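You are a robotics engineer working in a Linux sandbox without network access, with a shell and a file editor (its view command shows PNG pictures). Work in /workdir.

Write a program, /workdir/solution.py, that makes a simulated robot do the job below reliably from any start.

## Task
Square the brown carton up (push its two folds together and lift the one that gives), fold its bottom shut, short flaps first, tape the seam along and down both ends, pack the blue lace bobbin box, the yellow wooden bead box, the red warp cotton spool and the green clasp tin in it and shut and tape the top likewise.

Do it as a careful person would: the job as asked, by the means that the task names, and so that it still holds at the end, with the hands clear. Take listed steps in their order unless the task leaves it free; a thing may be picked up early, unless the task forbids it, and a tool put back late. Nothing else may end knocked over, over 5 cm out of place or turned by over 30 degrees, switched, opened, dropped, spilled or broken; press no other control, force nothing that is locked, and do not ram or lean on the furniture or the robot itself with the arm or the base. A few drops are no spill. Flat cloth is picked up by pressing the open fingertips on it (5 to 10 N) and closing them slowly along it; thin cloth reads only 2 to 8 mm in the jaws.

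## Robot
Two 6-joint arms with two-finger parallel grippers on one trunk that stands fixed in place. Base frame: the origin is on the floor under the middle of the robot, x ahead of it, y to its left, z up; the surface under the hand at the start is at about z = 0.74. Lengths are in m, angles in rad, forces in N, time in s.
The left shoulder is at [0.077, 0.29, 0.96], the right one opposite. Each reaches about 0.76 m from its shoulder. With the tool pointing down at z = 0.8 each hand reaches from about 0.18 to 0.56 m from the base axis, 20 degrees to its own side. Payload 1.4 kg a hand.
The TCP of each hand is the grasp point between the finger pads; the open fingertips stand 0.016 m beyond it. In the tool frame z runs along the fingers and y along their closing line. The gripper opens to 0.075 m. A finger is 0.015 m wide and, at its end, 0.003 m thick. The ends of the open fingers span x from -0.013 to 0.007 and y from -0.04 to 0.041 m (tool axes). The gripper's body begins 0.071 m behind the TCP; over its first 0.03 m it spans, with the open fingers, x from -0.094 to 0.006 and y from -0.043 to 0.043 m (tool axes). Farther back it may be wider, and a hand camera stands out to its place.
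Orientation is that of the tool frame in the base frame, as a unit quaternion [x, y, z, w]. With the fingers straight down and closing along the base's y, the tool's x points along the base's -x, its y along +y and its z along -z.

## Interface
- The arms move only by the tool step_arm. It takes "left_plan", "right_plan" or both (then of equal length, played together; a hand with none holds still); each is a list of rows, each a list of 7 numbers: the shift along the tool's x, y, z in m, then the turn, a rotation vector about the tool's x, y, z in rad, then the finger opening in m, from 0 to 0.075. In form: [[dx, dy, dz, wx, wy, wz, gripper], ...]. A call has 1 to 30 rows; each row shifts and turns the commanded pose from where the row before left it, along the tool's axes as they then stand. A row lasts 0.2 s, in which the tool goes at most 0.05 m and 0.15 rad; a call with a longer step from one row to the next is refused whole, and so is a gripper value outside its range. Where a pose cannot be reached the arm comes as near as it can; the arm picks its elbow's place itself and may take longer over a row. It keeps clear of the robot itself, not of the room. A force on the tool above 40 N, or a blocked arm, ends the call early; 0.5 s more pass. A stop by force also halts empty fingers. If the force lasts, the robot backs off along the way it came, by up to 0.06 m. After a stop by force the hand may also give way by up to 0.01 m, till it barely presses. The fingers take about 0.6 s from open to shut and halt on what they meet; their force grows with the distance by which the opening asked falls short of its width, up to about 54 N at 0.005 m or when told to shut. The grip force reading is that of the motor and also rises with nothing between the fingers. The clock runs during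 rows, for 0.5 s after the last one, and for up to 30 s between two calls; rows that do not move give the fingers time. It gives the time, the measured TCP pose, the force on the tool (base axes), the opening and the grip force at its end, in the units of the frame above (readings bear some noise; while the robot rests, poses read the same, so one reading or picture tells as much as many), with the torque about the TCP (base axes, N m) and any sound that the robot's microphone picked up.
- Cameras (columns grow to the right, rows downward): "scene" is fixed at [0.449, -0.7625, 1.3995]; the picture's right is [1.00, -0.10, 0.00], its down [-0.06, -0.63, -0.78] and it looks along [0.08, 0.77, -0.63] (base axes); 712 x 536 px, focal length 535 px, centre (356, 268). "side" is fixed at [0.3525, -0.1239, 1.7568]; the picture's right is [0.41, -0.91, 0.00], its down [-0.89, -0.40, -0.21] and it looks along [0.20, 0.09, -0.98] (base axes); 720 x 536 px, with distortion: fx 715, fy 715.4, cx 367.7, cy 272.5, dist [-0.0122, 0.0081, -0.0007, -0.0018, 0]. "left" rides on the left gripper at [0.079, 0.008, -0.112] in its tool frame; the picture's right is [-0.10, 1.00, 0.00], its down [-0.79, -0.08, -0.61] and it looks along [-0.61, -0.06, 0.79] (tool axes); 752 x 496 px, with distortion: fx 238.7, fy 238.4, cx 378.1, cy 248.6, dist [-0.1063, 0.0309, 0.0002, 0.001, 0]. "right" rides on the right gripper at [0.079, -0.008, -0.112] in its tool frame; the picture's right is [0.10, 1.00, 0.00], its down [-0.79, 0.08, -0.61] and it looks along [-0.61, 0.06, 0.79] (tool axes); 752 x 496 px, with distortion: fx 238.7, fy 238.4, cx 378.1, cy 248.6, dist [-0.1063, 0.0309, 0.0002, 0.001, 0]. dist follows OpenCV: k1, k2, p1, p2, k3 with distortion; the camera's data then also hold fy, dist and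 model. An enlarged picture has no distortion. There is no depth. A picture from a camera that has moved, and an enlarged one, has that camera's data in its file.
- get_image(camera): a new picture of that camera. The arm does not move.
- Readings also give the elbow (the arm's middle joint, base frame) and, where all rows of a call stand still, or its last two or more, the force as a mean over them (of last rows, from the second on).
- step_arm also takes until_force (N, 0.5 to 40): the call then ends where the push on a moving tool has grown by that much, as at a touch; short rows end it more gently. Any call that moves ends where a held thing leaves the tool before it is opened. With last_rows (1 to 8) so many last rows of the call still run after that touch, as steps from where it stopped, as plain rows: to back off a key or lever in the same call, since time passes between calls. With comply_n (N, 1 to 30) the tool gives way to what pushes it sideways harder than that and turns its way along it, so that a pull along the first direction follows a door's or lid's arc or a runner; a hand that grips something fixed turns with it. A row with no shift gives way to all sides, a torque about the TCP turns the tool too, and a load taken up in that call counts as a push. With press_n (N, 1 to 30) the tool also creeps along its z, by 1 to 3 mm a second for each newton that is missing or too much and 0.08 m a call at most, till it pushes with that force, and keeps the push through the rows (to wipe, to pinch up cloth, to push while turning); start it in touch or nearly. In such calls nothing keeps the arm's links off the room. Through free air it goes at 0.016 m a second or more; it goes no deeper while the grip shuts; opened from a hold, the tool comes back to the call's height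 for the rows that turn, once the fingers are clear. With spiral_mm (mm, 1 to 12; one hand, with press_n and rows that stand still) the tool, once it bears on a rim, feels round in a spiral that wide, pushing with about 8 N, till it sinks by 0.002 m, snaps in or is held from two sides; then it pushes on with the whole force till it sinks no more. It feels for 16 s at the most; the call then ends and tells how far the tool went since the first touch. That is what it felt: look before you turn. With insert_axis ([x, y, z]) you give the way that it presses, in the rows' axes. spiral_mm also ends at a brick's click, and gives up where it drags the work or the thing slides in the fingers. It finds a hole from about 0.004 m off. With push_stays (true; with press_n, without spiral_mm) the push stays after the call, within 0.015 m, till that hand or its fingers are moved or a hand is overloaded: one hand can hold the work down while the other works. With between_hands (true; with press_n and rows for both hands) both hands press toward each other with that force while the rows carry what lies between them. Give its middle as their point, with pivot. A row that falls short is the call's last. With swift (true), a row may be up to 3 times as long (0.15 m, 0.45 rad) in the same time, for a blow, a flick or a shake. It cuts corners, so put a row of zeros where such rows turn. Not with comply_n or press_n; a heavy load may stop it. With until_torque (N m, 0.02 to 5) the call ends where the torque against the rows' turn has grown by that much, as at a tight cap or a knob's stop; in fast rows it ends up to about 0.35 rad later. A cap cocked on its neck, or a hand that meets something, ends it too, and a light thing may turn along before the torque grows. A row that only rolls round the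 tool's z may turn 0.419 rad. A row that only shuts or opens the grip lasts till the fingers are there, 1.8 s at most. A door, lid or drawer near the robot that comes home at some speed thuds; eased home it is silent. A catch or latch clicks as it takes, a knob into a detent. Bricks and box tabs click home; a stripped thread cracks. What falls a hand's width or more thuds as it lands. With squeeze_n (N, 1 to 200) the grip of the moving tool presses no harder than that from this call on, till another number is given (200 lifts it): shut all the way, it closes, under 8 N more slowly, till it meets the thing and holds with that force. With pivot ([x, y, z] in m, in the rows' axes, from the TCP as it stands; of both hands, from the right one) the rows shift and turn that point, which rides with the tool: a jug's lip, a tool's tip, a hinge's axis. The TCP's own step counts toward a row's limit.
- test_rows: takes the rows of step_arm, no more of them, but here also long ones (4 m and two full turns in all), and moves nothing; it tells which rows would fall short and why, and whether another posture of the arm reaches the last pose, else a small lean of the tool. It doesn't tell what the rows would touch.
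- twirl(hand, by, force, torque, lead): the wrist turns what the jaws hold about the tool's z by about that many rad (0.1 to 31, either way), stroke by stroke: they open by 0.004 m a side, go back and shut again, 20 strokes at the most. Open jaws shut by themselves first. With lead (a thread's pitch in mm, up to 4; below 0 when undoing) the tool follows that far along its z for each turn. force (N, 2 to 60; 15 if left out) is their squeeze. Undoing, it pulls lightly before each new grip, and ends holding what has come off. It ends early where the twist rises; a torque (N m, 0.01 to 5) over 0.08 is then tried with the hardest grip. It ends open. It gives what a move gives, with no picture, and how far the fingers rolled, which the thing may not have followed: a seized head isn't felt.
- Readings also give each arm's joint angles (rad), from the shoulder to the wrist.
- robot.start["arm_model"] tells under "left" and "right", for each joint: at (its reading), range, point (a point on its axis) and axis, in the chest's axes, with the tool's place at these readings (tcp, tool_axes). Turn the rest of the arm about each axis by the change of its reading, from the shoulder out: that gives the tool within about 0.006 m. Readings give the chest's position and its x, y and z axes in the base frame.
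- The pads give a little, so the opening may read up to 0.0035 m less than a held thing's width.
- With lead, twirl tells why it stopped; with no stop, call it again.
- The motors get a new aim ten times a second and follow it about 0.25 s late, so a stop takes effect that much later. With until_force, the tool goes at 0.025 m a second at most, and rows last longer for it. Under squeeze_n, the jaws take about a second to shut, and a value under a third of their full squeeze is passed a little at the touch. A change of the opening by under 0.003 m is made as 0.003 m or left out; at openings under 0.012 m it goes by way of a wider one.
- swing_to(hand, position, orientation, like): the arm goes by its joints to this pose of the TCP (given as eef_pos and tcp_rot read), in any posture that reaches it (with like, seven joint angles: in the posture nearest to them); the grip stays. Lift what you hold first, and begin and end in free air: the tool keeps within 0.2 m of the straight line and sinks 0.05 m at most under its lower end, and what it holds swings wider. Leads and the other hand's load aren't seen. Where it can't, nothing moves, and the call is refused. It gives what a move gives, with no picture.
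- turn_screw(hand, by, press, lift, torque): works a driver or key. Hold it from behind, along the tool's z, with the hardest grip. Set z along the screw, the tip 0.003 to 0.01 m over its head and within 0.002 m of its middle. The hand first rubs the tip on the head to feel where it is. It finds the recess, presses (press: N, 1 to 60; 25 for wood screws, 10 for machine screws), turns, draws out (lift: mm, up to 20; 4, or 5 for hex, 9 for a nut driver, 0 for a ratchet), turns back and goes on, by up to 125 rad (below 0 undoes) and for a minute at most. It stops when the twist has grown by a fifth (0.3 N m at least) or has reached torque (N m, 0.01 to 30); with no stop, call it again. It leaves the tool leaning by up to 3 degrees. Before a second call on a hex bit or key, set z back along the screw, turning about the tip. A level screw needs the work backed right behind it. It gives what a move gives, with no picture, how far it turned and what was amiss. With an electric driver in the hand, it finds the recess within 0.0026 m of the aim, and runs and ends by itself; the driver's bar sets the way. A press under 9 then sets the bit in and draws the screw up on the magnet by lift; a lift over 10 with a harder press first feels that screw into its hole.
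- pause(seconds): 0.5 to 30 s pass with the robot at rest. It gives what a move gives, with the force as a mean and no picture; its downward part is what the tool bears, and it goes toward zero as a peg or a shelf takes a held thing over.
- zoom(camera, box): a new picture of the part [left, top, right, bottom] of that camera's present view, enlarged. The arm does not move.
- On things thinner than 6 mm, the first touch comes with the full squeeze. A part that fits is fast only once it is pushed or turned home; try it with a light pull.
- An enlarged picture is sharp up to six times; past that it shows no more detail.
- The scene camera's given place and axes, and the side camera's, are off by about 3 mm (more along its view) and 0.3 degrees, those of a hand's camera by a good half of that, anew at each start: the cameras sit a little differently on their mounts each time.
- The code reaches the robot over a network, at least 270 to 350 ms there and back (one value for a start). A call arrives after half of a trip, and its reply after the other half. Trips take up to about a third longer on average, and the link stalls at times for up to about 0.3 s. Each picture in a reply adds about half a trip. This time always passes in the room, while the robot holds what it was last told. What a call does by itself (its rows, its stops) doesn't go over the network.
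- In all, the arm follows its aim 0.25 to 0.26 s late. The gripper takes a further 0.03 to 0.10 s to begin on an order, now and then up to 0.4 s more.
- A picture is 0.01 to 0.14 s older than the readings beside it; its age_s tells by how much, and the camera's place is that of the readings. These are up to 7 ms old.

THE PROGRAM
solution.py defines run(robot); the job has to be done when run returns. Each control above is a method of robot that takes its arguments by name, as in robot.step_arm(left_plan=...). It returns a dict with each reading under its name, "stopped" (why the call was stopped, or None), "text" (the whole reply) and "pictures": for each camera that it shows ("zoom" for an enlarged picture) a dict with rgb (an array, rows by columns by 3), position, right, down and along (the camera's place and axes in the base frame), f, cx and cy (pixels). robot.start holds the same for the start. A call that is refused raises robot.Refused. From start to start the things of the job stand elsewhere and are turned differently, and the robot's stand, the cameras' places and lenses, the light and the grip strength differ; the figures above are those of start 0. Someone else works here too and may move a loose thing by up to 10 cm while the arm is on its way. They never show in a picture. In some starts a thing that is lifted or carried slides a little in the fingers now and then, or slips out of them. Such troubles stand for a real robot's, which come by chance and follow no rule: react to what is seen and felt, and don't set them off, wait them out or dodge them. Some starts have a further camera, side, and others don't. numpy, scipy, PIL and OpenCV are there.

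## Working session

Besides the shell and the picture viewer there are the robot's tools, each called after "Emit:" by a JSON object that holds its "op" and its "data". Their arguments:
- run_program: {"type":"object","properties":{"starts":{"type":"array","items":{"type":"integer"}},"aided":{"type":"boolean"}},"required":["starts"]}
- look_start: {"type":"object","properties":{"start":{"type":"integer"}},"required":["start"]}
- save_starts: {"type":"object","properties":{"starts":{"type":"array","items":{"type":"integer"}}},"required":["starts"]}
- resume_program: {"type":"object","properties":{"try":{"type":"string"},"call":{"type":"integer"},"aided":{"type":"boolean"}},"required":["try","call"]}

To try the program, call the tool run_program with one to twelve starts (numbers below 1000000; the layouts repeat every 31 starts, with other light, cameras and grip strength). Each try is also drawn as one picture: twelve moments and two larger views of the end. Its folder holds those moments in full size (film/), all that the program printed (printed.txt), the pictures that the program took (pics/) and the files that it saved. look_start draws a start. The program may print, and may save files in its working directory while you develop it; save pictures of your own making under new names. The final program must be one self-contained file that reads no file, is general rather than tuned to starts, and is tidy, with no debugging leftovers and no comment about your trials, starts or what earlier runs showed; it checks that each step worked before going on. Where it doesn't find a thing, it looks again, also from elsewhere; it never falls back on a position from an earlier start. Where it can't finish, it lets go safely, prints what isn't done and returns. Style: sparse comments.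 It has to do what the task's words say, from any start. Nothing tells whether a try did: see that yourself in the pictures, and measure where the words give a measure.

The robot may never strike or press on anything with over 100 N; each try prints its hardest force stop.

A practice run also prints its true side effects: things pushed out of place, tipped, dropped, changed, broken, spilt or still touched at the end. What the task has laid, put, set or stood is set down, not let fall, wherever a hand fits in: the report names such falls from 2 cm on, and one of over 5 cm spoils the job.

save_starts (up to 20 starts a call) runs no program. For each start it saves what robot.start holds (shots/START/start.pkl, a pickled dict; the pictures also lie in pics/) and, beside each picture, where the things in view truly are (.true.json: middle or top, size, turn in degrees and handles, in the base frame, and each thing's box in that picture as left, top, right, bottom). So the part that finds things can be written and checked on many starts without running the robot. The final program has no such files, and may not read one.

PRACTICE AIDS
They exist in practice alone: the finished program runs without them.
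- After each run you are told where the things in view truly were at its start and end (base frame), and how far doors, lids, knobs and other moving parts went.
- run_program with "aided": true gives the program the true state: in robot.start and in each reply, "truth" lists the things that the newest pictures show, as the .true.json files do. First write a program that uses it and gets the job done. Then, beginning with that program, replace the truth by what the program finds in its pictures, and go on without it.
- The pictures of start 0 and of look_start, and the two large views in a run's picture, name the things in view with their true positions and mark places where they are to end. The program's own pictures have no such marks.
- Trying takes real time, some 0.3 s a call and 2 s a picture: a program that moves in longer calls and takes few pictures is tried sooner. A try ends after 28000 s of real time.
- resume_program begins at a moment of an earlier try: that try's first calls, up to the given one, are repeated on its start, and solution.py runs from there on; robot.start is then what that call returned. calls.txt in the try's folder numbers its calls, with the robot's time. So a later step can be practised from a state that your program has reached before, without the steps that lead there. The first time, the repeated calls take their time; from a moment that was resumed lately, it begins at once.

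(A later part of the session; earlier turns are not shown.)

View /tmp/m.png

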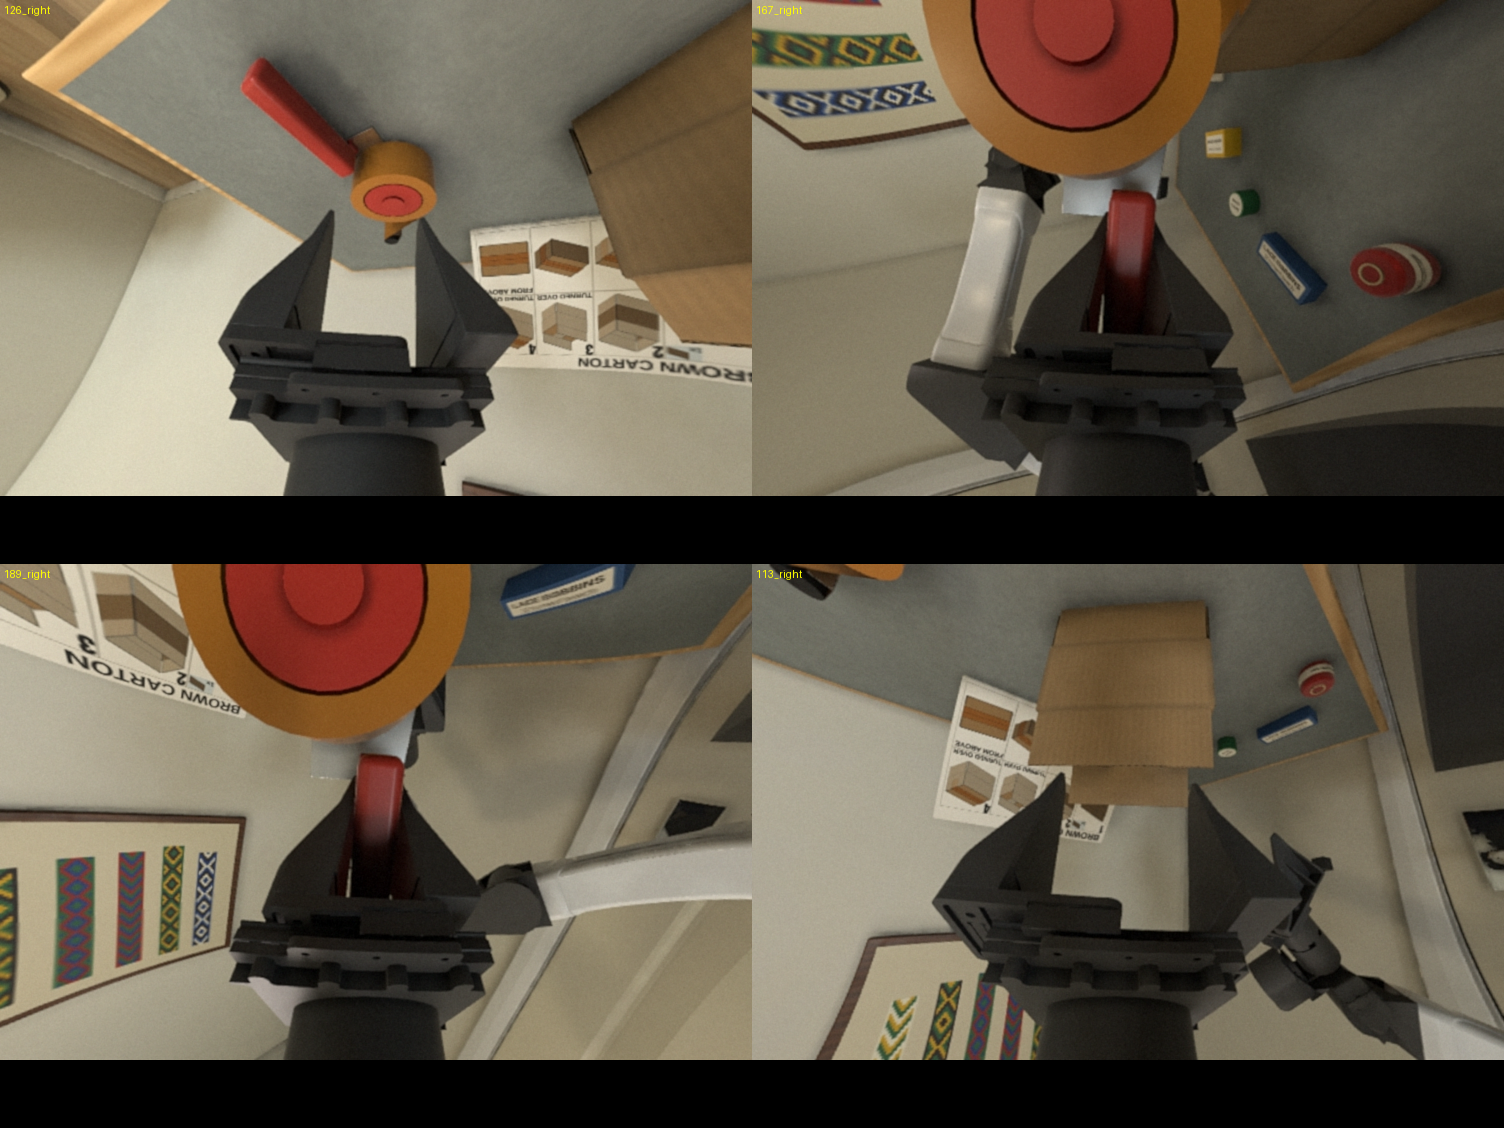

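```bash
cd /workdir; ls; wc -l src/*.py; cat src/a_base.py src/b_arm.py
```

```text
__pycache__
dev
last.sh
logs.sh
pics
runs
shots
solution.py
src
st.py
start0
  100 src/a_base.py
  198 src/b_arm.py
   99 src/c_geo.py
  281 src/d_eye.py
  178 src/dev.py
  178 src/e_find.py
   62 src/f_carton.py
   37 src/fake.py
  115 src/g_square.py
   58 src/h_fold.py
  121 src/i_tape.py
   50 src/j_turn.py
   63 src/lib.py
   38 src/x_t.py
   38 src/x_t2.py
 1616 total
import numpy as np
import cv2
from scipy import ndimage
from scipy.linalg import block_diag
from scipy.spatial import ConvexHull
from scipy.spatial.transform import Rotation as Rot

TABLE = 0.74
UP = np.array([0.0, 0.0, 1.0])
HANDS = ('left', 'right')
OPEN = 0.075
TIP = 0.016
rad = np.radians


class Trouble(Exception):
    pass


def vec(*a):
    return np.array(a, float)


def unit(v):
    v = np.asarray(v, float)
    return v / np.linalg.norm(v)


def rot(axis, angle):
    return Rot.from_rotvec(unit(axis) * angle).as_matrix()


def frame(z, x):
    """Tool axes with the fingers along z and the camera side as near to x as can be."""
    z = unit(z)
    x = unit(np.asarray(x, float) - z * (z @ x))
    return np.column_stack([x, np.cross(z, x), z])


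def heading(a):
    return vec(np.cos(a), np.sin(a), 0)


def bearing(v):
    return np.arctan2(v[1], v[0])


def wrap(a, period=2 * np.pi):
    return (a + period / 2) % period - period / 2


def mix(a, b, angle):
    return np.cos(angle) * a + np.sin(angle) * b


class Pose:
    def __init__(self, p, R):
        self.p = np.array(p, float)
        self.R = np.array(R, float)

    def __mul__(self, o):
        return Pose(self.p + self.R @ o.p, self.R @ o.R)

    def __call__(self, x):
        return np.asarray(x, float) @ self.R.T + self.p

    def inv(self):
        return Pose(-self.R.T @ self.p, self.R.T)

    def shifted(self, d):
        return Pose(self.p + d, self.R)

    def back(self, d):
        return Pose(self.p - d * self.R[:, 2], self.R)

    def turned(self, axis, angle, about=None):
        r = rot(axis, angle)
        c = self.p if about is None else np.asarray(about, float)
        return Pose(c + r @ (self.p - c), r @ self.R)

    def toward(self, o, t):
        w = Rot.from_matrix(self.R.T @ o.R).as_rotvec()
        return Pose(self.p + t * (o.p - self.p), self.R @ Rot.from_rotvec(t * w).as_matrix())

    def gap(self, o):
        return np.linalg.norm(o.p - self.p), Rot.from_matrix(self.R.T @ o.R).magnitude()

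    @property
    def yaw(self):
        return bearing(self.R[:, 0])


def flat_pose(p, yaw):
    return Pose(p, rot(UP, yaw))


def tip_pose(tip, z, x):
    return Pose(tip, frame(z, x)).back(TIP)


# ---------------------------------------------------------------- arms

SIDE = {'left': -1, 'right': 1}
UPPER, FORE, CRANK = 0.264, np.hypot(0.245, 0.06), np.arctan2(0.06, 0.245)
LINK, REACH, OFFSET = 0.074, 0.1663, 0.044
LOW = vec(-2.583, -1.536, 0.035, -1.536, 0.035, -2.059)
HIGH = vec(3.019, 2.059, 3.054, 1.536, 3.107, 2.059)
STIFFNESS = vec(320, 320, 320, 18, 12, 10)
LEVEL = np.array([[0, 0, 1], [0, 1, 0], [-1, 0, 0.0]])


def shoulder(hand):
    return vec(0.06, -0.3 * SIDE[hand], 0.96)


def rot_y(a):
    c, s = np.cos(a), np.sin(a)
    return np.array([[c, 0, s], [0, 1, 0], [-s, 0, c]])


def rot_z(a):
    c, s = np.cos(a), np.sin(a)
    return np.array([[c, -s, 0], [s, c, 0], [0, 0, 1]])


def joints(hand, pose):
    """Joint angles for a tool pose, and how far they are from the nearest limit."""
    s = SIDE[hand]
    w = pose((-OFFSET, 0, -REACH)) - shoulder(hand)
    azimuth = bearing(w)
    local = rot_z(-azimuth) @ pose.R
    z = local[:, 2]
    yaw = np.arcsin(np.clip(z[1], -1, 1))
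    pitch = wrap(np.arctan2(-z[2], z[0]) - 1) + 1
    roll = bearing(((rot_y(pitch) @ rot_z(yaw) @ LEVEL).T @ local)[:, 0])
    a, b = np.hypot(w[0], w[1]) - 0.02 - LINK * np.cos(pitch), w[2] + LINK * np.sin(pitch)
    d = np.hypot(a, b)
    bend = np.arccos(np.clip((d * d - UPPER ** 2 - FORE ** 2) / (2 * UPPER * FORE), -1, 0.98))
    lean = np.arctan2(a, b) - np.arctan2(FORE * np.sin(bend), UPPER + FORE * np.cos(bend))
    q = vec(s * azimuth, lean, bend + CRANK, pitch - lean - bend - CRANK + np.pi / 2, np.pi / 2 - s * yaw, s * roll)
    return q, min((q - LOW).min(), (HIGH - q).min(), 8 * (UPPER + FORE - 0.008 - d))


def chain(hand, q):
    """Elbow, pitch joint, wrist and tool pose for joint angles."""
    s = SIDE[hand]
    pitch = q[1] + q[2] + q[3] - np.pi / 2
    out = heading(s * q[0])
    elbow = shoulder(hand) + 0.02 * out + UPPER * mix(UP, out, q[1])
    knuckle = elbow + FORE * mix(UP, out, q[1] + q[2] - CRANK)
    wrist = knuckle + LINK * mix(out, -UP, pitch)
    R = rot_z(s * q[0]) @ rot_y(pitch) @ rot_z(s * (np.pi / 2 - q[4])) @ LEVEL @ rot_z(s * q[5])
    return elbow, knuckle, wrist, Pose(wrist + R @ (OFFSET, 0, REACH), R)


def tool(hand, q):
    return chain(hand, q)[3]


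def margin(hand, poses):
    return min(joints(hand, p)[1] for p in poses)


def eased(hand, pose, room=rad(8)):
    """The pose, pitched about the fingertips as little as it takes to lie well within reach."""
    across = np.cross(UP, pose.p - shoulder(hand))
    options = [pose.turned(across, rad(a), pose((0, 0, TIP))) for a in sorted(range(-60, 61, 2), key=abs)]
    return max(options, key=lambda p: min(joints(hand, p)[1], room))


def within_reach(hand, pose):
    return pose if joints(hand, pose)[1] > rad(1) else eased(hand, pose, rad(2))


def leaning(hand, pose, force, at=None):
    """The command under which the soft arm, held at pose, pushes with force at a point."""
    q = joints(hand, pose)[0]
    local = pose.inv()(pose((0, 0, TIP)) if at is None else at)
    here = tool(hand, q)(local)
    torque = vec(*[(tool(hand, q + 1e-4 * e)(local) - here) @ force / 1e-4 for e in np.eye(6)])
    return tool(hand, q + torque / STIFFNESS)


def actual(hand, pose, fault):
    """Where a hand truly is, given its reading and its faults: joint zeros, shoulder shift and tool shift."""
    true = tool(hand, joints(hand, pose)[0] + fault[:6])
    return Pose(true(fault[9:]) + fault[6:9], true.R)


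def nominal(hand, pose, fault):
    q = joints(hand, Pose(pose(-fault[9:]) - fault[6:9], pose.R))[0] - fault[:6]
    return tool(hand, np.clip(q, np.maximum(LOW + 0.025, vec(-9, -9, CRANK + 0.2, -9, -9, -9)), HIGH - 0.025))


class Arms:
    """Moves the hands by true poses."""

    def __init__(self, robot):
        self.robot = robot
        self.state = robot.start
        self.fault = {h: np.zeros(12) for h in HANDS}
        self.sent = {h: self.reading(h) for h in HANDS}
        self.cmd = dict(self.sent)
        self.grip = {h: OPEN for h in HANDS}
        self.astray = set()
        self.heard = ''

    def reading(self, hand):
        return Pose(self.state[hand + '_eef_pos'], Rot.from_quat(self.state[hand + '_tcp_rot']).as_matrix())

    def read(self, hand):
        return actual(hand, self.reading(hand), self.fault[hand])

    def force(self, hand):
        return np.array(self.state[hand + '_ft_force'])

    def opening(self, hand):
        return self.state[hand + '_opening']

    def correct(self, hand, fault):
        self.fault[hand] = fault
        self.cmd[hand] = actual(hand, self.sent[hand], fault)

    def send(self, track, **options):
        plans = {}
        for h, poses in track.items():
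            steps = [a.inv() * b for a, b in zip([self.sent[h]] + poses, poses)]
            plans[h + '_plan'] = [[*map(float, s.p), *map(float, Rot.from_matrix(s.R).as_rotvec()), float(self.grip[h])]
                                  for s in steps]
            self.sent[h] = poses[-1]
        self.state = self.robot.step_arm(**plans, **options)
        stopped = self.state['stopped']
        self.heard += self.state.get('heard') or ''
        for h in HANDS:
            if stopped or h + ' hand out of reach' in self.state['text']:
                self.sent[h] = self.reading(h)
                self.astray.add(h)
            self.cmd[h] = actual(h, self.sent[h], self.fault[h])
        return stopped

    def follow(self, ways, between, step, turn, grip, rest, **options):
        self.grip.update(grip or {})
        for h in grip or {}:
            ways.setdefault(h, [self.cmd[h]])
        track, last = {h: [self.sent[h]] for h in ways}, dict(self.cmd)
        for k in range(max(map(len, ways.values()))):
            goals = {h: within_reach(h, w[min(k, len(w) - 1)]) for h, w in ways.items()}
            legs = {h: between(h, last[h], goals[h]) for h in ways}
            n = 1
            while True:
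                rows = {h: track[h][-1:] + [nominal(h, leg(i / n), self.fault[h]) for i in range(1, n + 1)] for h, leg in legs.items()}
                worst = max(max(d / step, a / turn) for r in rows.values() for d, a in map(Pose.gap, r, r[1:]))
                if worst <= 1.0001:
                    break
                if n > 150:
                    raise Trouble('no smooth way for an arm')
                n = max(n + 1, int(n * worst))
            last = goals
            for h in ways:
                track[h] += rows[h][1:]
        track = {h: t[1:] + t[-1:] * rest for h, t in track.items()}
        for i in range(0, max(map(len, track.values())), 30):
            stopped = self.send({h: t[i:i + 30] for h, t in track.items()}, **options)
            if stopped:
                return stopped
        return None

    @staticmethod
    def ways(left, right):
        return {h: [w] if isinstance(w, Pose) else list(w) for h, w in zip(HANDS, (left, right)) if w is not None}

    def move(self, left=None, right=None, step=0.025, turn=0.12, grip=None, rest=0, **options):
        """Straight legs through the given poses; both hands keep in step."""
        return self.follow(self.ways(left, right), lambda h, a, b: lambda t: a.toward(b, t),
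                           step, turn, grip, rest, **options)

    def travel(self, left=None, right=None, step=0.048, turn=0.145, grip=None, rest=0, **options):
        """Like move, with each leg even in the joint angles."""
        def between(h, a, b):
            qa, qb = joints(h, a)[0], joints(h, b)[0]
            return lambda t: a if t == 0 else b if t == 1 else tool(h, qa + t * (qb - qa))
        return self.follow(self.ways(left, right), between, step, turn, grip, rest, **options)

    def reset(self, hand):
        """In free air: makes the robot's commanded pose a known one again."""
        pose = self.reading(hand)
        self.state = self.robot.swing_to(hand=hand, position=pose.p.tolist(),
                                         orientation=Rot.from_matrix(pose.R).as_quat().tolist(),
                                         like=list(self.state[hand + '_joint angles']))
        self.sent[hand] = pose
        self.correct(hand, self.fault[hand])
        self.astray.discard(hand)

    def pause(self, seconds):
        self.state = self.robot.pause(seconds=seconds)

    def jaws(self, rest=2, **grip):
        return self.move(grip=grip, rest=rest)
```

```bash
cd /workdir; cat src/c_geo.py src/d_eye.py
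```

```text
# ---------------------------------------------------------------- room for the hands

PLATFORM = flat_pose((-0.03, 0, 0.8), 0), (0.2, 0.43, 0.05)
NOTHING = np.zeros((0, 4))


def hand_balls(opening=0.0):
    """The hand as balls (x, y, z, radius) in the tool frame."""
    balls = []
    for s in (-1, 1):
        y = s * opening / 2
        balls += [(x, y + s * r, z, r) for z, r, xs in ((0.013, 0.002, (0.005, -0.011)), (-0.005, 0.004, (0.003, -0.013)),
                                                        (-0.025, 0.006, (0.001, -0.022)), (-0.045, 0.007, (0, -0.02, -0.04)),
                                                        (-0.063, 0.008, (-0.001, -0.035, -0.07))) for x in xs]
        balls += [(x, s * 0.031, -0.085, 0.013) for x in (-0.006, -0.044, -0.082)]
    balls += [(x, 0, -0.085, 0.013) for x in (-0.006, -0.082)]
    balls += [(-0.044, 0, z, 0.033) for z in (-0.115, -0.14)] + [(-0.044, 0, -0.17, 0.045)]
    balls += [(0.079, 0, -0.112, 0.02), (0.05, 0, -0.12, 0.008), (0.025, 0, -0.127, 0.008), (0, 0, -0.133, 0.008)]
    return np.array(balls)


def placed(pose, balls):
    return np.column_stack([pose(balls[:, :3]), balls[:, 3]])


def arm_balls(hand, pose, opening=0.0, load=NOTHING):
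    elbow, knuckle, wrist, _ = chain(hand, joints(hand, pose)[0])
    links = [(*(knuckle + t * (elbow - knuckle)), 0.042) for t in np.linspace(0, 1, 5)] + [(*(knuckle + wrist) / 2, 0.045)]
    links += [(*(elbow + t * (shoulder(hand) - elbow)), 0.045) for t in (0.2, 0.4, 0.6, 0.8, 1)]
    return np.vstack([placed(pose, hand_balls(opening)), placed(pose, load), links])


def clear_of_box(balls, pose, half):
    d = np.abs(pose.inv()(balls[:, :3])) - half
    return (np.linalg.norm(np.maximum(d, 0), axis=1) + np.minimum(d.max(axis=1), 0) - balls[:, 3]).min()


def clear_of_balls(a, b):
    return (np.linalg.norm(a[:, None, :3] - b[None, :, :3], axis=2) - a[:, None, 3] - b[None, :, 3]).min()


def clear_of_room(balls, boxes):
    return min([(balls[:, 2] - balls[:, 3]).min() - TABLE] + [clear_of_box(balls, *b) for b in boxes])


def route(hand, start, goal, boxes, other, opening, load):
    """Poses to pass on the way, even in the joint angles, that keep clear of the boxes and the other arm."""
    def room(pose):
        balls = arm_balls(hand, pose, opening, load)
        return min(clear_of_room(balls, boxes), clear_of_balls(balls, other))

    ends = [(p.p, room(p)) for p in (start, goal)]

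    def worst(way):
        q = [joints(hand, p)[0] for p in [start] + way]
        found = 1.0
        for a, b in zip(q, q[1:]):
            for t in np.linspace(0, 1, 3 + int(np.abs(b - a).max() / 0.12))[1:]:
                pose = tool(hand, a + t * (b - a))
                need = min([0.035] + [c + 0.25 * np.linalg.norm(pose.p - p) - 0.004 for p, c in ends])
                found = min(found, room(pose) - need)
        return found

    def lifted(pose, up, home):
        return eased(hand, pose.shifted(up * UP + home * unit((shoulder(hand) - pose.p) * (1, 1, 0))))

    options = [[goal]]
    for up, home in (0.05, 0), (0.1, 0), (0.15, 0.03), (0.2, 0.06), (0.1, 0.1), (0.25, 0.1):
        top = max(start.p[2], goal.p[2]) + up - 0.05
        a, b = [lifted(p, max(top - p.p[2], up / 2), home) for p in (start, goal)]
        middle = lifted(tool(hand, (joints(hand, start)[0] + joints(hand, goal)[0]) / 2), up, home)
        options += [w for w in ([middle, goal], [a, goal], [b, goal], [a, b, goal], [a, middle, b, goal]) if margin(hand, w[:-1]) > 0]
    best, most = None, -1.0
    for way in options:
        found = worst(way)
        if found > most:
            best, most = way, found
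        if most >= 0:
            break
    return best, most


def go(A, boxes, grip=None, **goals):
    """Takes the hands through free air to their goals."""
    ways = {}
    for h, goal in goals.items():
        other = HANDS[1 - HANDS.index(h)]
        balls = np.vstack([arm_balls(other, p, A.grip[other], A.load[other]) for p in (A.cmd[other], goals.get(other, A.cmd[other]))])
        ways[h], room = route(h, A.cmd[h], goal, boxes, balls, max(A.grip[h], (grip or {}).get(h, 0)), A.load[h])
        mine = arm_balls(h, goal, (grip or {}).get(h, A.grip[h]))
        ends = clear_of_room(mine, boxes), clear_of_balls(mine, arm_balls(other, goals.get(other, A.cmd[other]), A.grip[other]))
        if room < -0.003 or ends[0] < 0.008 or ends[1] < 0.03:
            log('   !!route', h, len(ways[h]), round(room, 3), np.round(ends, 3))
    A.travel(**ways, grip=grip)
    for h in A.astray & set(goals):
        A.reset(h)
        A.move(**{h: goals[h]})


# ---------------------------------------------------------------- pictures

def camera_pose(pic):
    return Pose(pic['position'], Rot.from_matrix(np.column_stack([pic['right'], pic['down'], pic['along']])).as_matrix())


def nudge(x):
    return Pose(x[:3], Rot.from_rotvec(x[3:6]).as_matrix())


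class View:
    """A picture, with colours scaled to make the table grey, and the balls that hide parts of it."""

    def __init__(self, pic, pose, balls, name='', slack=(0.002, 0.007)):
        self.pose, self.balls, self.name, self.slack = pose, balls, name, np.repeat(slack, 3)
        self.focal = vec(pic['f'], pic.get('fy', pic['f']))
        self.centre = vec(pic['cx'], pic['cy']) - 0.5
        self.dist = pic.get('dist', (0,) * 5)
        self.rgb = np.asarray(pic['rgb'], np.float32)
        spots = np.array([(x, y, TABLE) for x in np.arange(0.33, 0.63, 0.015) for y in np.arange(-0.55, 0.4, 0.015)])
        colours = self.sample(self.rgb, self.project(spots[self.sees(spots)])) + 1
        colours = colours[np.abs(np.log(colours / colours[:, 1:2])).max(axis=1) < 0.3]
        self.grey = np.median(colours, axis=0) if len(colours) > 15 else vec(110, 115, 110)

    def project(self, points, pose=None):
        q = (pose or self.pose).inv()(points)
        xy = q[..., :2] / np.maximum(q[..., 2:], 0.3 * np.linalg.norm(q, axis=-1, keepdims=True))
        k1, k2, p1, p2, k3 = self.dist
        r = (xy ** 2).sum(axis=-1, keepdims=True)
        xy = xy * (1 + r * (k1 + r * (k2 + r * k3)) + 2 * xy @ vec(p2, p1)[:, None]) + r * vec(p2, p1)
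        return xy * self.focal + self.centre

    def sees(self, points):
        uv = self.project(points)
        inside = ((uv > 3) & (uv < vec(*self.rgb.shape[1::-1]) - 4)).all(axis=1)
        rays = points - self.pose.p
        length = np.linalg.norm(rays, axis=1, keepdims=True)
        centres = self.balls[:, :3] - self.pose.p
        along = rays / length @ centres.T
        hidden = (along > 0) & (along < length) & ((centres ** 2).sum(axis=1) - along ** 2 < self.balls[:, 3] ** 2)
        return inside & ~hidden.any(axis=1) & (rays @ self.pose.R[:, 2] > 0.35 * length[:, 0])

    @staticmethod
    def sample(image, uv):
        if not uv.size:
            return np.zeros(uv.shape[:-1] + image.shape[2:])
        grid = uv.reshape(len(uv), -1, 2).astype(np.float32)
        return cv2.remap(image, grid, None, cv2.INTER_LINEAR, borderMode=cv2.BORDER_REPLICATE).reshape(uv.shape[:-1] + image.shape[2:])


def struck(planes, origin, rays):
    """Where rays enter a convex solid, in ray lengths; infinite for a miss."""
    slope = rays @ planes[:, :3].T
    t = -(planes[:, :3] @ origin + planes[:, 3]) / np.where(np.abs(slope) < 1e-12, 1e-12, slope)
    enter, leave = np.where(slope < 0, t, 0).max(axis=1), np.where(slope < 0, np.inf, t).min(axis=1)
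    return np.where(enter < leave, enter, np.inf)


def outline(view, pose, solids, others=(), spacing=4):
    """Points on the outline of convex solids, as weights of their corners, and the outward direction in the picture."""
    eye, corners = pose.p, np.vstack(solids)
    hulls = [ConvexHull(s) for s in solids]
    ends, shares, outs, first = [], [], [], 0
    for solid, hull in zip(solids, hulls):
        front = hull.equations[:, :3] @ eye + hull.equations[:, 3] > 0
        for face, k in zip(*np.nonzero(front[:, None] & ~front[hull.neighbors])):
            pair = np.delete(hull.simplices[face], k)
            a, b = solid[pair] - eye
            n = int(np.linalg.norm(unit(a) - unit(b)) * view.focal[0] / spacing + 0.6)
            out = unit(np.cross(a, b))
            ends += [first + pair] * n
            shares += list((np.arange(n) + 0.5) / max(n, 1))
            outs += [out * np.sign(out @ (eye - solid.mean(axis=0)))] * n
        first += len(solid)
    weights = np.zeros((len(ends), len(corners)))
    if not ends:
        return weights, np.zeros((0, 2))
    ends, shares = np.array(ends), np.array(shares)
    weights[np.arange(len(ends))[:, None], ends] = np.column_stack([1 - shares, shares])
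    points = weights @ corners
    beside = points - eye + np.array(outs) * np.linalg.norm(points - eye, axis=1, keepdims=True) * 1.2 / view.focal[0]
    keep = view.sees(view.pose(pose.inv()(points)))
    for hull in hulls:
        keep &= np.isinf(struck(hull.equations, eye, beside))
    for solid in others:
        keep &= struck(ConvexHull(solid).equations, eye, beside) > 0.97
    uv = view.project(points, pose)
    along = view.project(points + 0.01 * (corners[ends[:, 1]] - corners[ends[:, 0]]), pose) - uv
    normal = along[:, ::-1] * (1, -1) / (np.linalg.norm(along, axis=1, keepdims=True) + 1e-12)
    normal *= np.sign(((view.project(eye + beside, pose) - uv) * normal).sum(axis=1, keepdims=True))
    return weights[keep], normal[keep]


def edge_profiles(view, uv, normal, paint, reach):
    """How much the picture looks like an outer edge of that paint, at half-pixel steps across the outline."""
    steps = np.arange(-reach - 2, reach + 2.1, 0.5)
    spots = uv[:, None] + steps[:, None] * normal[:, None]
    side = normal[:, None, ::-1] * (1, -1)
    colour = sum(view.sample(view.rgb, spots + k * side) for k in (-1.3, 0, 1.3)) / 3 / view.grey
    hue = paint.level((colour[:, 2:] + colour[:, :-2]) / 2)
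    gate = ndimage.maximum_filter1d(hue[:, :-6] - hue[:, 6:], 7, axis=1)
    rise = np.linalg.norm(colour[:, 2:-6] + colour[:, 3:-5] - colour[:, 5:-3] - colour[:, 6:-2], axis=2)
    return np.clip((gate - 0.15) / 0.25, 0, 1) * (rise / (ndimage.maximum_filter1d(rise, 7, axis=1) + 1e-6)) ** 4


class Fit:
    """Fits numbers, and a little slack in each camera's place, to outlines in pictures.

    shapes(x) lists (solids, paint, other solids); place(x, view) is that view's camera pose."""

    def __init__(self, views, shapes, guess, spread, place=lambda x, view: view.pose):
        self.views, self.shapes, self.place, self.size = views, shapes, place, len(guess)
        self.guess = np.concatenate([guess, np.zeros(6 * len(views))])
        self.spread = np.concatenate([spread] + [v.slack for v in views])
        self.all = self.guess.copy()
        self.error = np.array(spread, float)
        self.hits = self.counts = np.zeros((len(views), 1))

    @property
    def x(self):
        return self.all[:self.size]

    @property
    def support(self):
        return self.hits.sum() / (self.counts.sum() + 10)

    def slack(self, k):
        return self.all[self.size + 6 * k:self.size + 6 * k + 6]

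    def camera(self, k, x=None):
        return self.place(self.x if x is None else x, self.views[k]) * nudge(self.slack(k))

    def linearise(self, reach):
        tried = [self.x] + list(self.x + 1e-3 * np.diag(self.spread[:self.size]))
        shapes = [self.shapes(x) for x in tried]
        corners = [np.vstack([s for solids, _, _ in parts for s in solids]) for parts in shapes]
        slopes, edges, owners = [], [], []
        for k, view in enumerate(self.views):
            pose = self.camera(k)
            marks = [outline(view, pose, solids, others) for solids, _, others in shapes[0]]
            weights, normals = block_diag(*[w for w, _ in marks]), np.vstack([n for _, n in marks])
            part = np.repeat(np.arange(len(marks)), [len(n) for _, n in marks])
            points = weights @ corners[0]
            uv = view.project(points, pose)
            shifted = [view.project(weights @ c, self.camera(k, x)) for c, x in zip(corners[1:], tried[1:])]
            shifted += [view.project(points, pose * nudge(1e-3 * d)) for d in np.diag(view.slack)]
            slope = np.zeros((len(uv), len(self.all)))
            slope[:, np.r_[:self.size, self.size + 6 * k:self.size + 6 * k + 6]] = ((np.array(shifted) - uv) * normals).sum(axis=2).T * 1e3
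            slopes.append(slope)
            edges += [edge_profiles(view, uv[part == i], normals[part == i], paint, reach) for i, (_, paint, _) in enumerate(shapes[0])]
            owners.append(part + k * len(marks))
        return np.vstack(slopes), np.vstack(edges), np.concatenate(owners), len(shapes[0])

    def improve(self, reach, search=False):
        slopes, edges, owners, parts = self.linearise(reach)
        count, size = slopes.shape
        steps = np.arange(-reach, reach + 0.1, 0.5)
        known = (self.all - self.guess) / self.spread

        def struck_edges(moves, blur):
            wide = ndimage.maximum_filter1d(edges, 2 * int(2 * blur) + 1, axis=1)
            index = np.rint((moves @ slopes.T + reach) * 2).astype(int)
            return wide[np.arange(count), np.clip(index, 0, len(steps) - 1)] * ((index >= 0) & (index < len(steps)))

        def descend(move, widest):
            for width in np.geomspace(widest, 1.0, 8):
                pull = edges * np.exp(-0.5 * ((steps - (slopes @ move)[:, None]) / width) ** 2)
                mass = pull.sum(axis=1) + 1e-9
                weight = mass / (mass + 1) / (3 + width ** 2)
                normal = slopes.T * weight @ slopes + np.eye(size)
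                move = np.linalg.solve(normal, slopes.T @ (weight * (pull @ steps) / mass) - known)
            return move, normal

        tries = [descend(np.zeros(size), reach / 3)]
        if search and count:
            moves = np.zeros((3000, size))
            moves[:, :self.size] = np.random.default_rng(0).normal(size=(3000, self.size)) - known[:self.size]
            best = np.argsort(-struck_edges(moves, reach / 10).sum(axis=1))[:6]
            tries += [descend(m, reach / 8 + 1) for m in moves[best]]
        moves = np.array([m for m, _ in tries])
        hits = struck_edges(moves, 1)
        k = np.argmax(hits.sum(axis=1) - 1.5 * ((moves + known) ** 2).sum(axis=1))
        self.all = self.all + moves[k] * self.spread
        self.error = (np.sqrt(np.diag(np.linalg.inv(tries[k][1]))) * self.spread)[:self.size]
        self.hits, self.counts = [np.bincount(owners, w, len(self.views) * parts).reshape(-1, parts) for w in (hits[k], None)]
        return self

    def solve(self, reach=30):
        return self.improve(reach, True).improve(max(reach // 3, 6), True).improve(5)


# ---------------------------------------------------------------- shapes

class Paint:
    """A range of hues (degrees) and saturations, against the table's grey."""

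    def __init__(self, hue, width, least, most=9):
        self.hue, self.width, self.least, self.most = rad(hue), rad(width), least, most
        self.tint = 1.15 * np.cos(self.hue - rad([0, 120, 240]))

    def level(self, colours):
        return colours @ self.tint / (colours.mean(axis=-1) + 0.075)

    def covers(self, colours):
        mean = colours.mean(axis=-1, keepdims=True)
        chroma = (colours - mean) / (mean + 0.08)
        hue = np.arctan2(chroma @ (0, 0.866, -0.866), chroma @ (1, -0.5, -0.5))
        depth = np.linalg.norm(chroma, axis=-1)
        return (np.abs(wrap(hue - self.hue)) < self.width) & (depth > self.least) & (depth < self.most)


class Label:
    def level(self, colours):
        return 0.7 * np.log(colours[..., 0] + 0.05)


GREY = Paint(0, 181, -1, 0.16)
BROWN, TAPE, YELLOW = Paint(30, 10, 0.2, 0.52), Paint(28, 8, 0.52), Paint(45, 9, 0.45)
RED, GREEN, BLUE = Paint(2, 13, 0.45), Paint(135, 35, 0.2), Paint(-141, 25, 0.2)
CUBE = np.array([(x, y, z) for x in (-1, 1) for y in (-1, 1) for z in (-1, 1)], float)


def block(centre, half):
    return CUBE * half + centre


def drum(centre, radius, half, bevel=0.0, sides=14):
    rings = [(radius, half - bevel)] + [(radius - bevel, half)] * (bevel > 0)
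    return np.array([heading(2 * np.pi * k / sides) * r * 1.012 + s * z * UP for k in range(sides) for r, z in rings for s in (-1, 1)]) + centre


def flat_carton():
    def sheet(length, a, b):
        return np.array([(x, y, z + t) for x in (-length, length) for y, z in (a, b) for t in (-0.0015, 0.0015)])
    return [sheet(0.12, (-0.028, 0.0015), (0.17, 0.0015)), sheet(0.117, (-0.17, 0.0065), (-0.032, 0.0017)),
            sheet(0.117, (0.032, 0.0095), (0.17, 0.0047)), sheet(0.12, (-0.17, 0.01), (0.028, 0.01))]


ITEMS = {'blue lace bobbin box': (BLUE, (0.115, 0.04, 0.028)), 'yellow wooden bead box': (YELLOW, (0.075, 0.05, 0.036)),
         'red warp cotton spool': (RED, (0.047, 0.047, 0.043)), 'green clasp tin': (GREEN, (0.049, 0.049, 0.035))}
GUN_MIDDLE = flat_pose((0.1415, -0.0505, 0.029), 0)


def item_shape(name):
    length, width, height = ITEMS[name][1]
    if length > width:
        return block((0, 0, height / 2), vec(length, width, height) / 2)
    return drum((0, 0, height / 2), width / 2 - 0.0005, height / 2, 0.004 if 'spool' in name else 0.0)


def gun_parts():
    """Roll and handle; the origin is the roller's middle, x runs from the handle to it."""
    roll = drum((-0.105, 0.058, -0.0005), 0.0525, 0.0262, sides=20)
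    handle = block((-0.23, 0.0334, 0.002), (0.0646, 0.009, 0.015))
    return [([roll], TAPE, [handle]), ([handle], RED, [roll])]


def moved(pose, parts):
    return [([pose(s) for s in solids], paint, [pose(s) for s in others]) for solids, paint, others in parts]


def item_parts(name):
    if 'tin' in name:
        return [([item_shape(name)], GREEN, []), ([drum((0, 0, 0.035), 0.0218, 0.0002)], Label(), [])]
    return [([item_shape(name)], ITEMS[name][0], [])]


def open_carton(skew, upper, lower):
    """The origin is the middle of the upper rim and y runs along the seam. Flaps: +x, -x, +y, -y."""
    solids = [block((0, 0, -0.05), (0.0715, 0.1015, 0.0485))]
    for end, angles in (1, upper), (-1, lower):
        for out, angle in zip(np.array([(1, 0, 0), (-1, 0, 0), (0, 1, 0), (0, -1, 0)]), angles):
            hinge = out * (0.07, 0.1, 0) + (end * (0.05 - 0.003 * abs(out[1])) - 0.05) * UP
            axes = np.array([mix(end * UP, -out, angle), np.cross(UP, out), mix(out, end * UP, angle)])
            solids.append(hinge + block((0.035, 0, 0), (0.035, 0.098 if out[0] else 0.067, 0.0015)) @ axes)
    return [([s @ np.array([[np.cos(skew), np.sin(skew), 0], [0, 1, 0], [0, 0, 1]]) for s in solids], BROWN, [])]


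SHAPES = {'carton': [(flat_carton(), BROWN, [])], 'gun': moved(GUN_MIDDLE, gun_parts()), **{name: item_parts(name) for name in ITEMS}}
```

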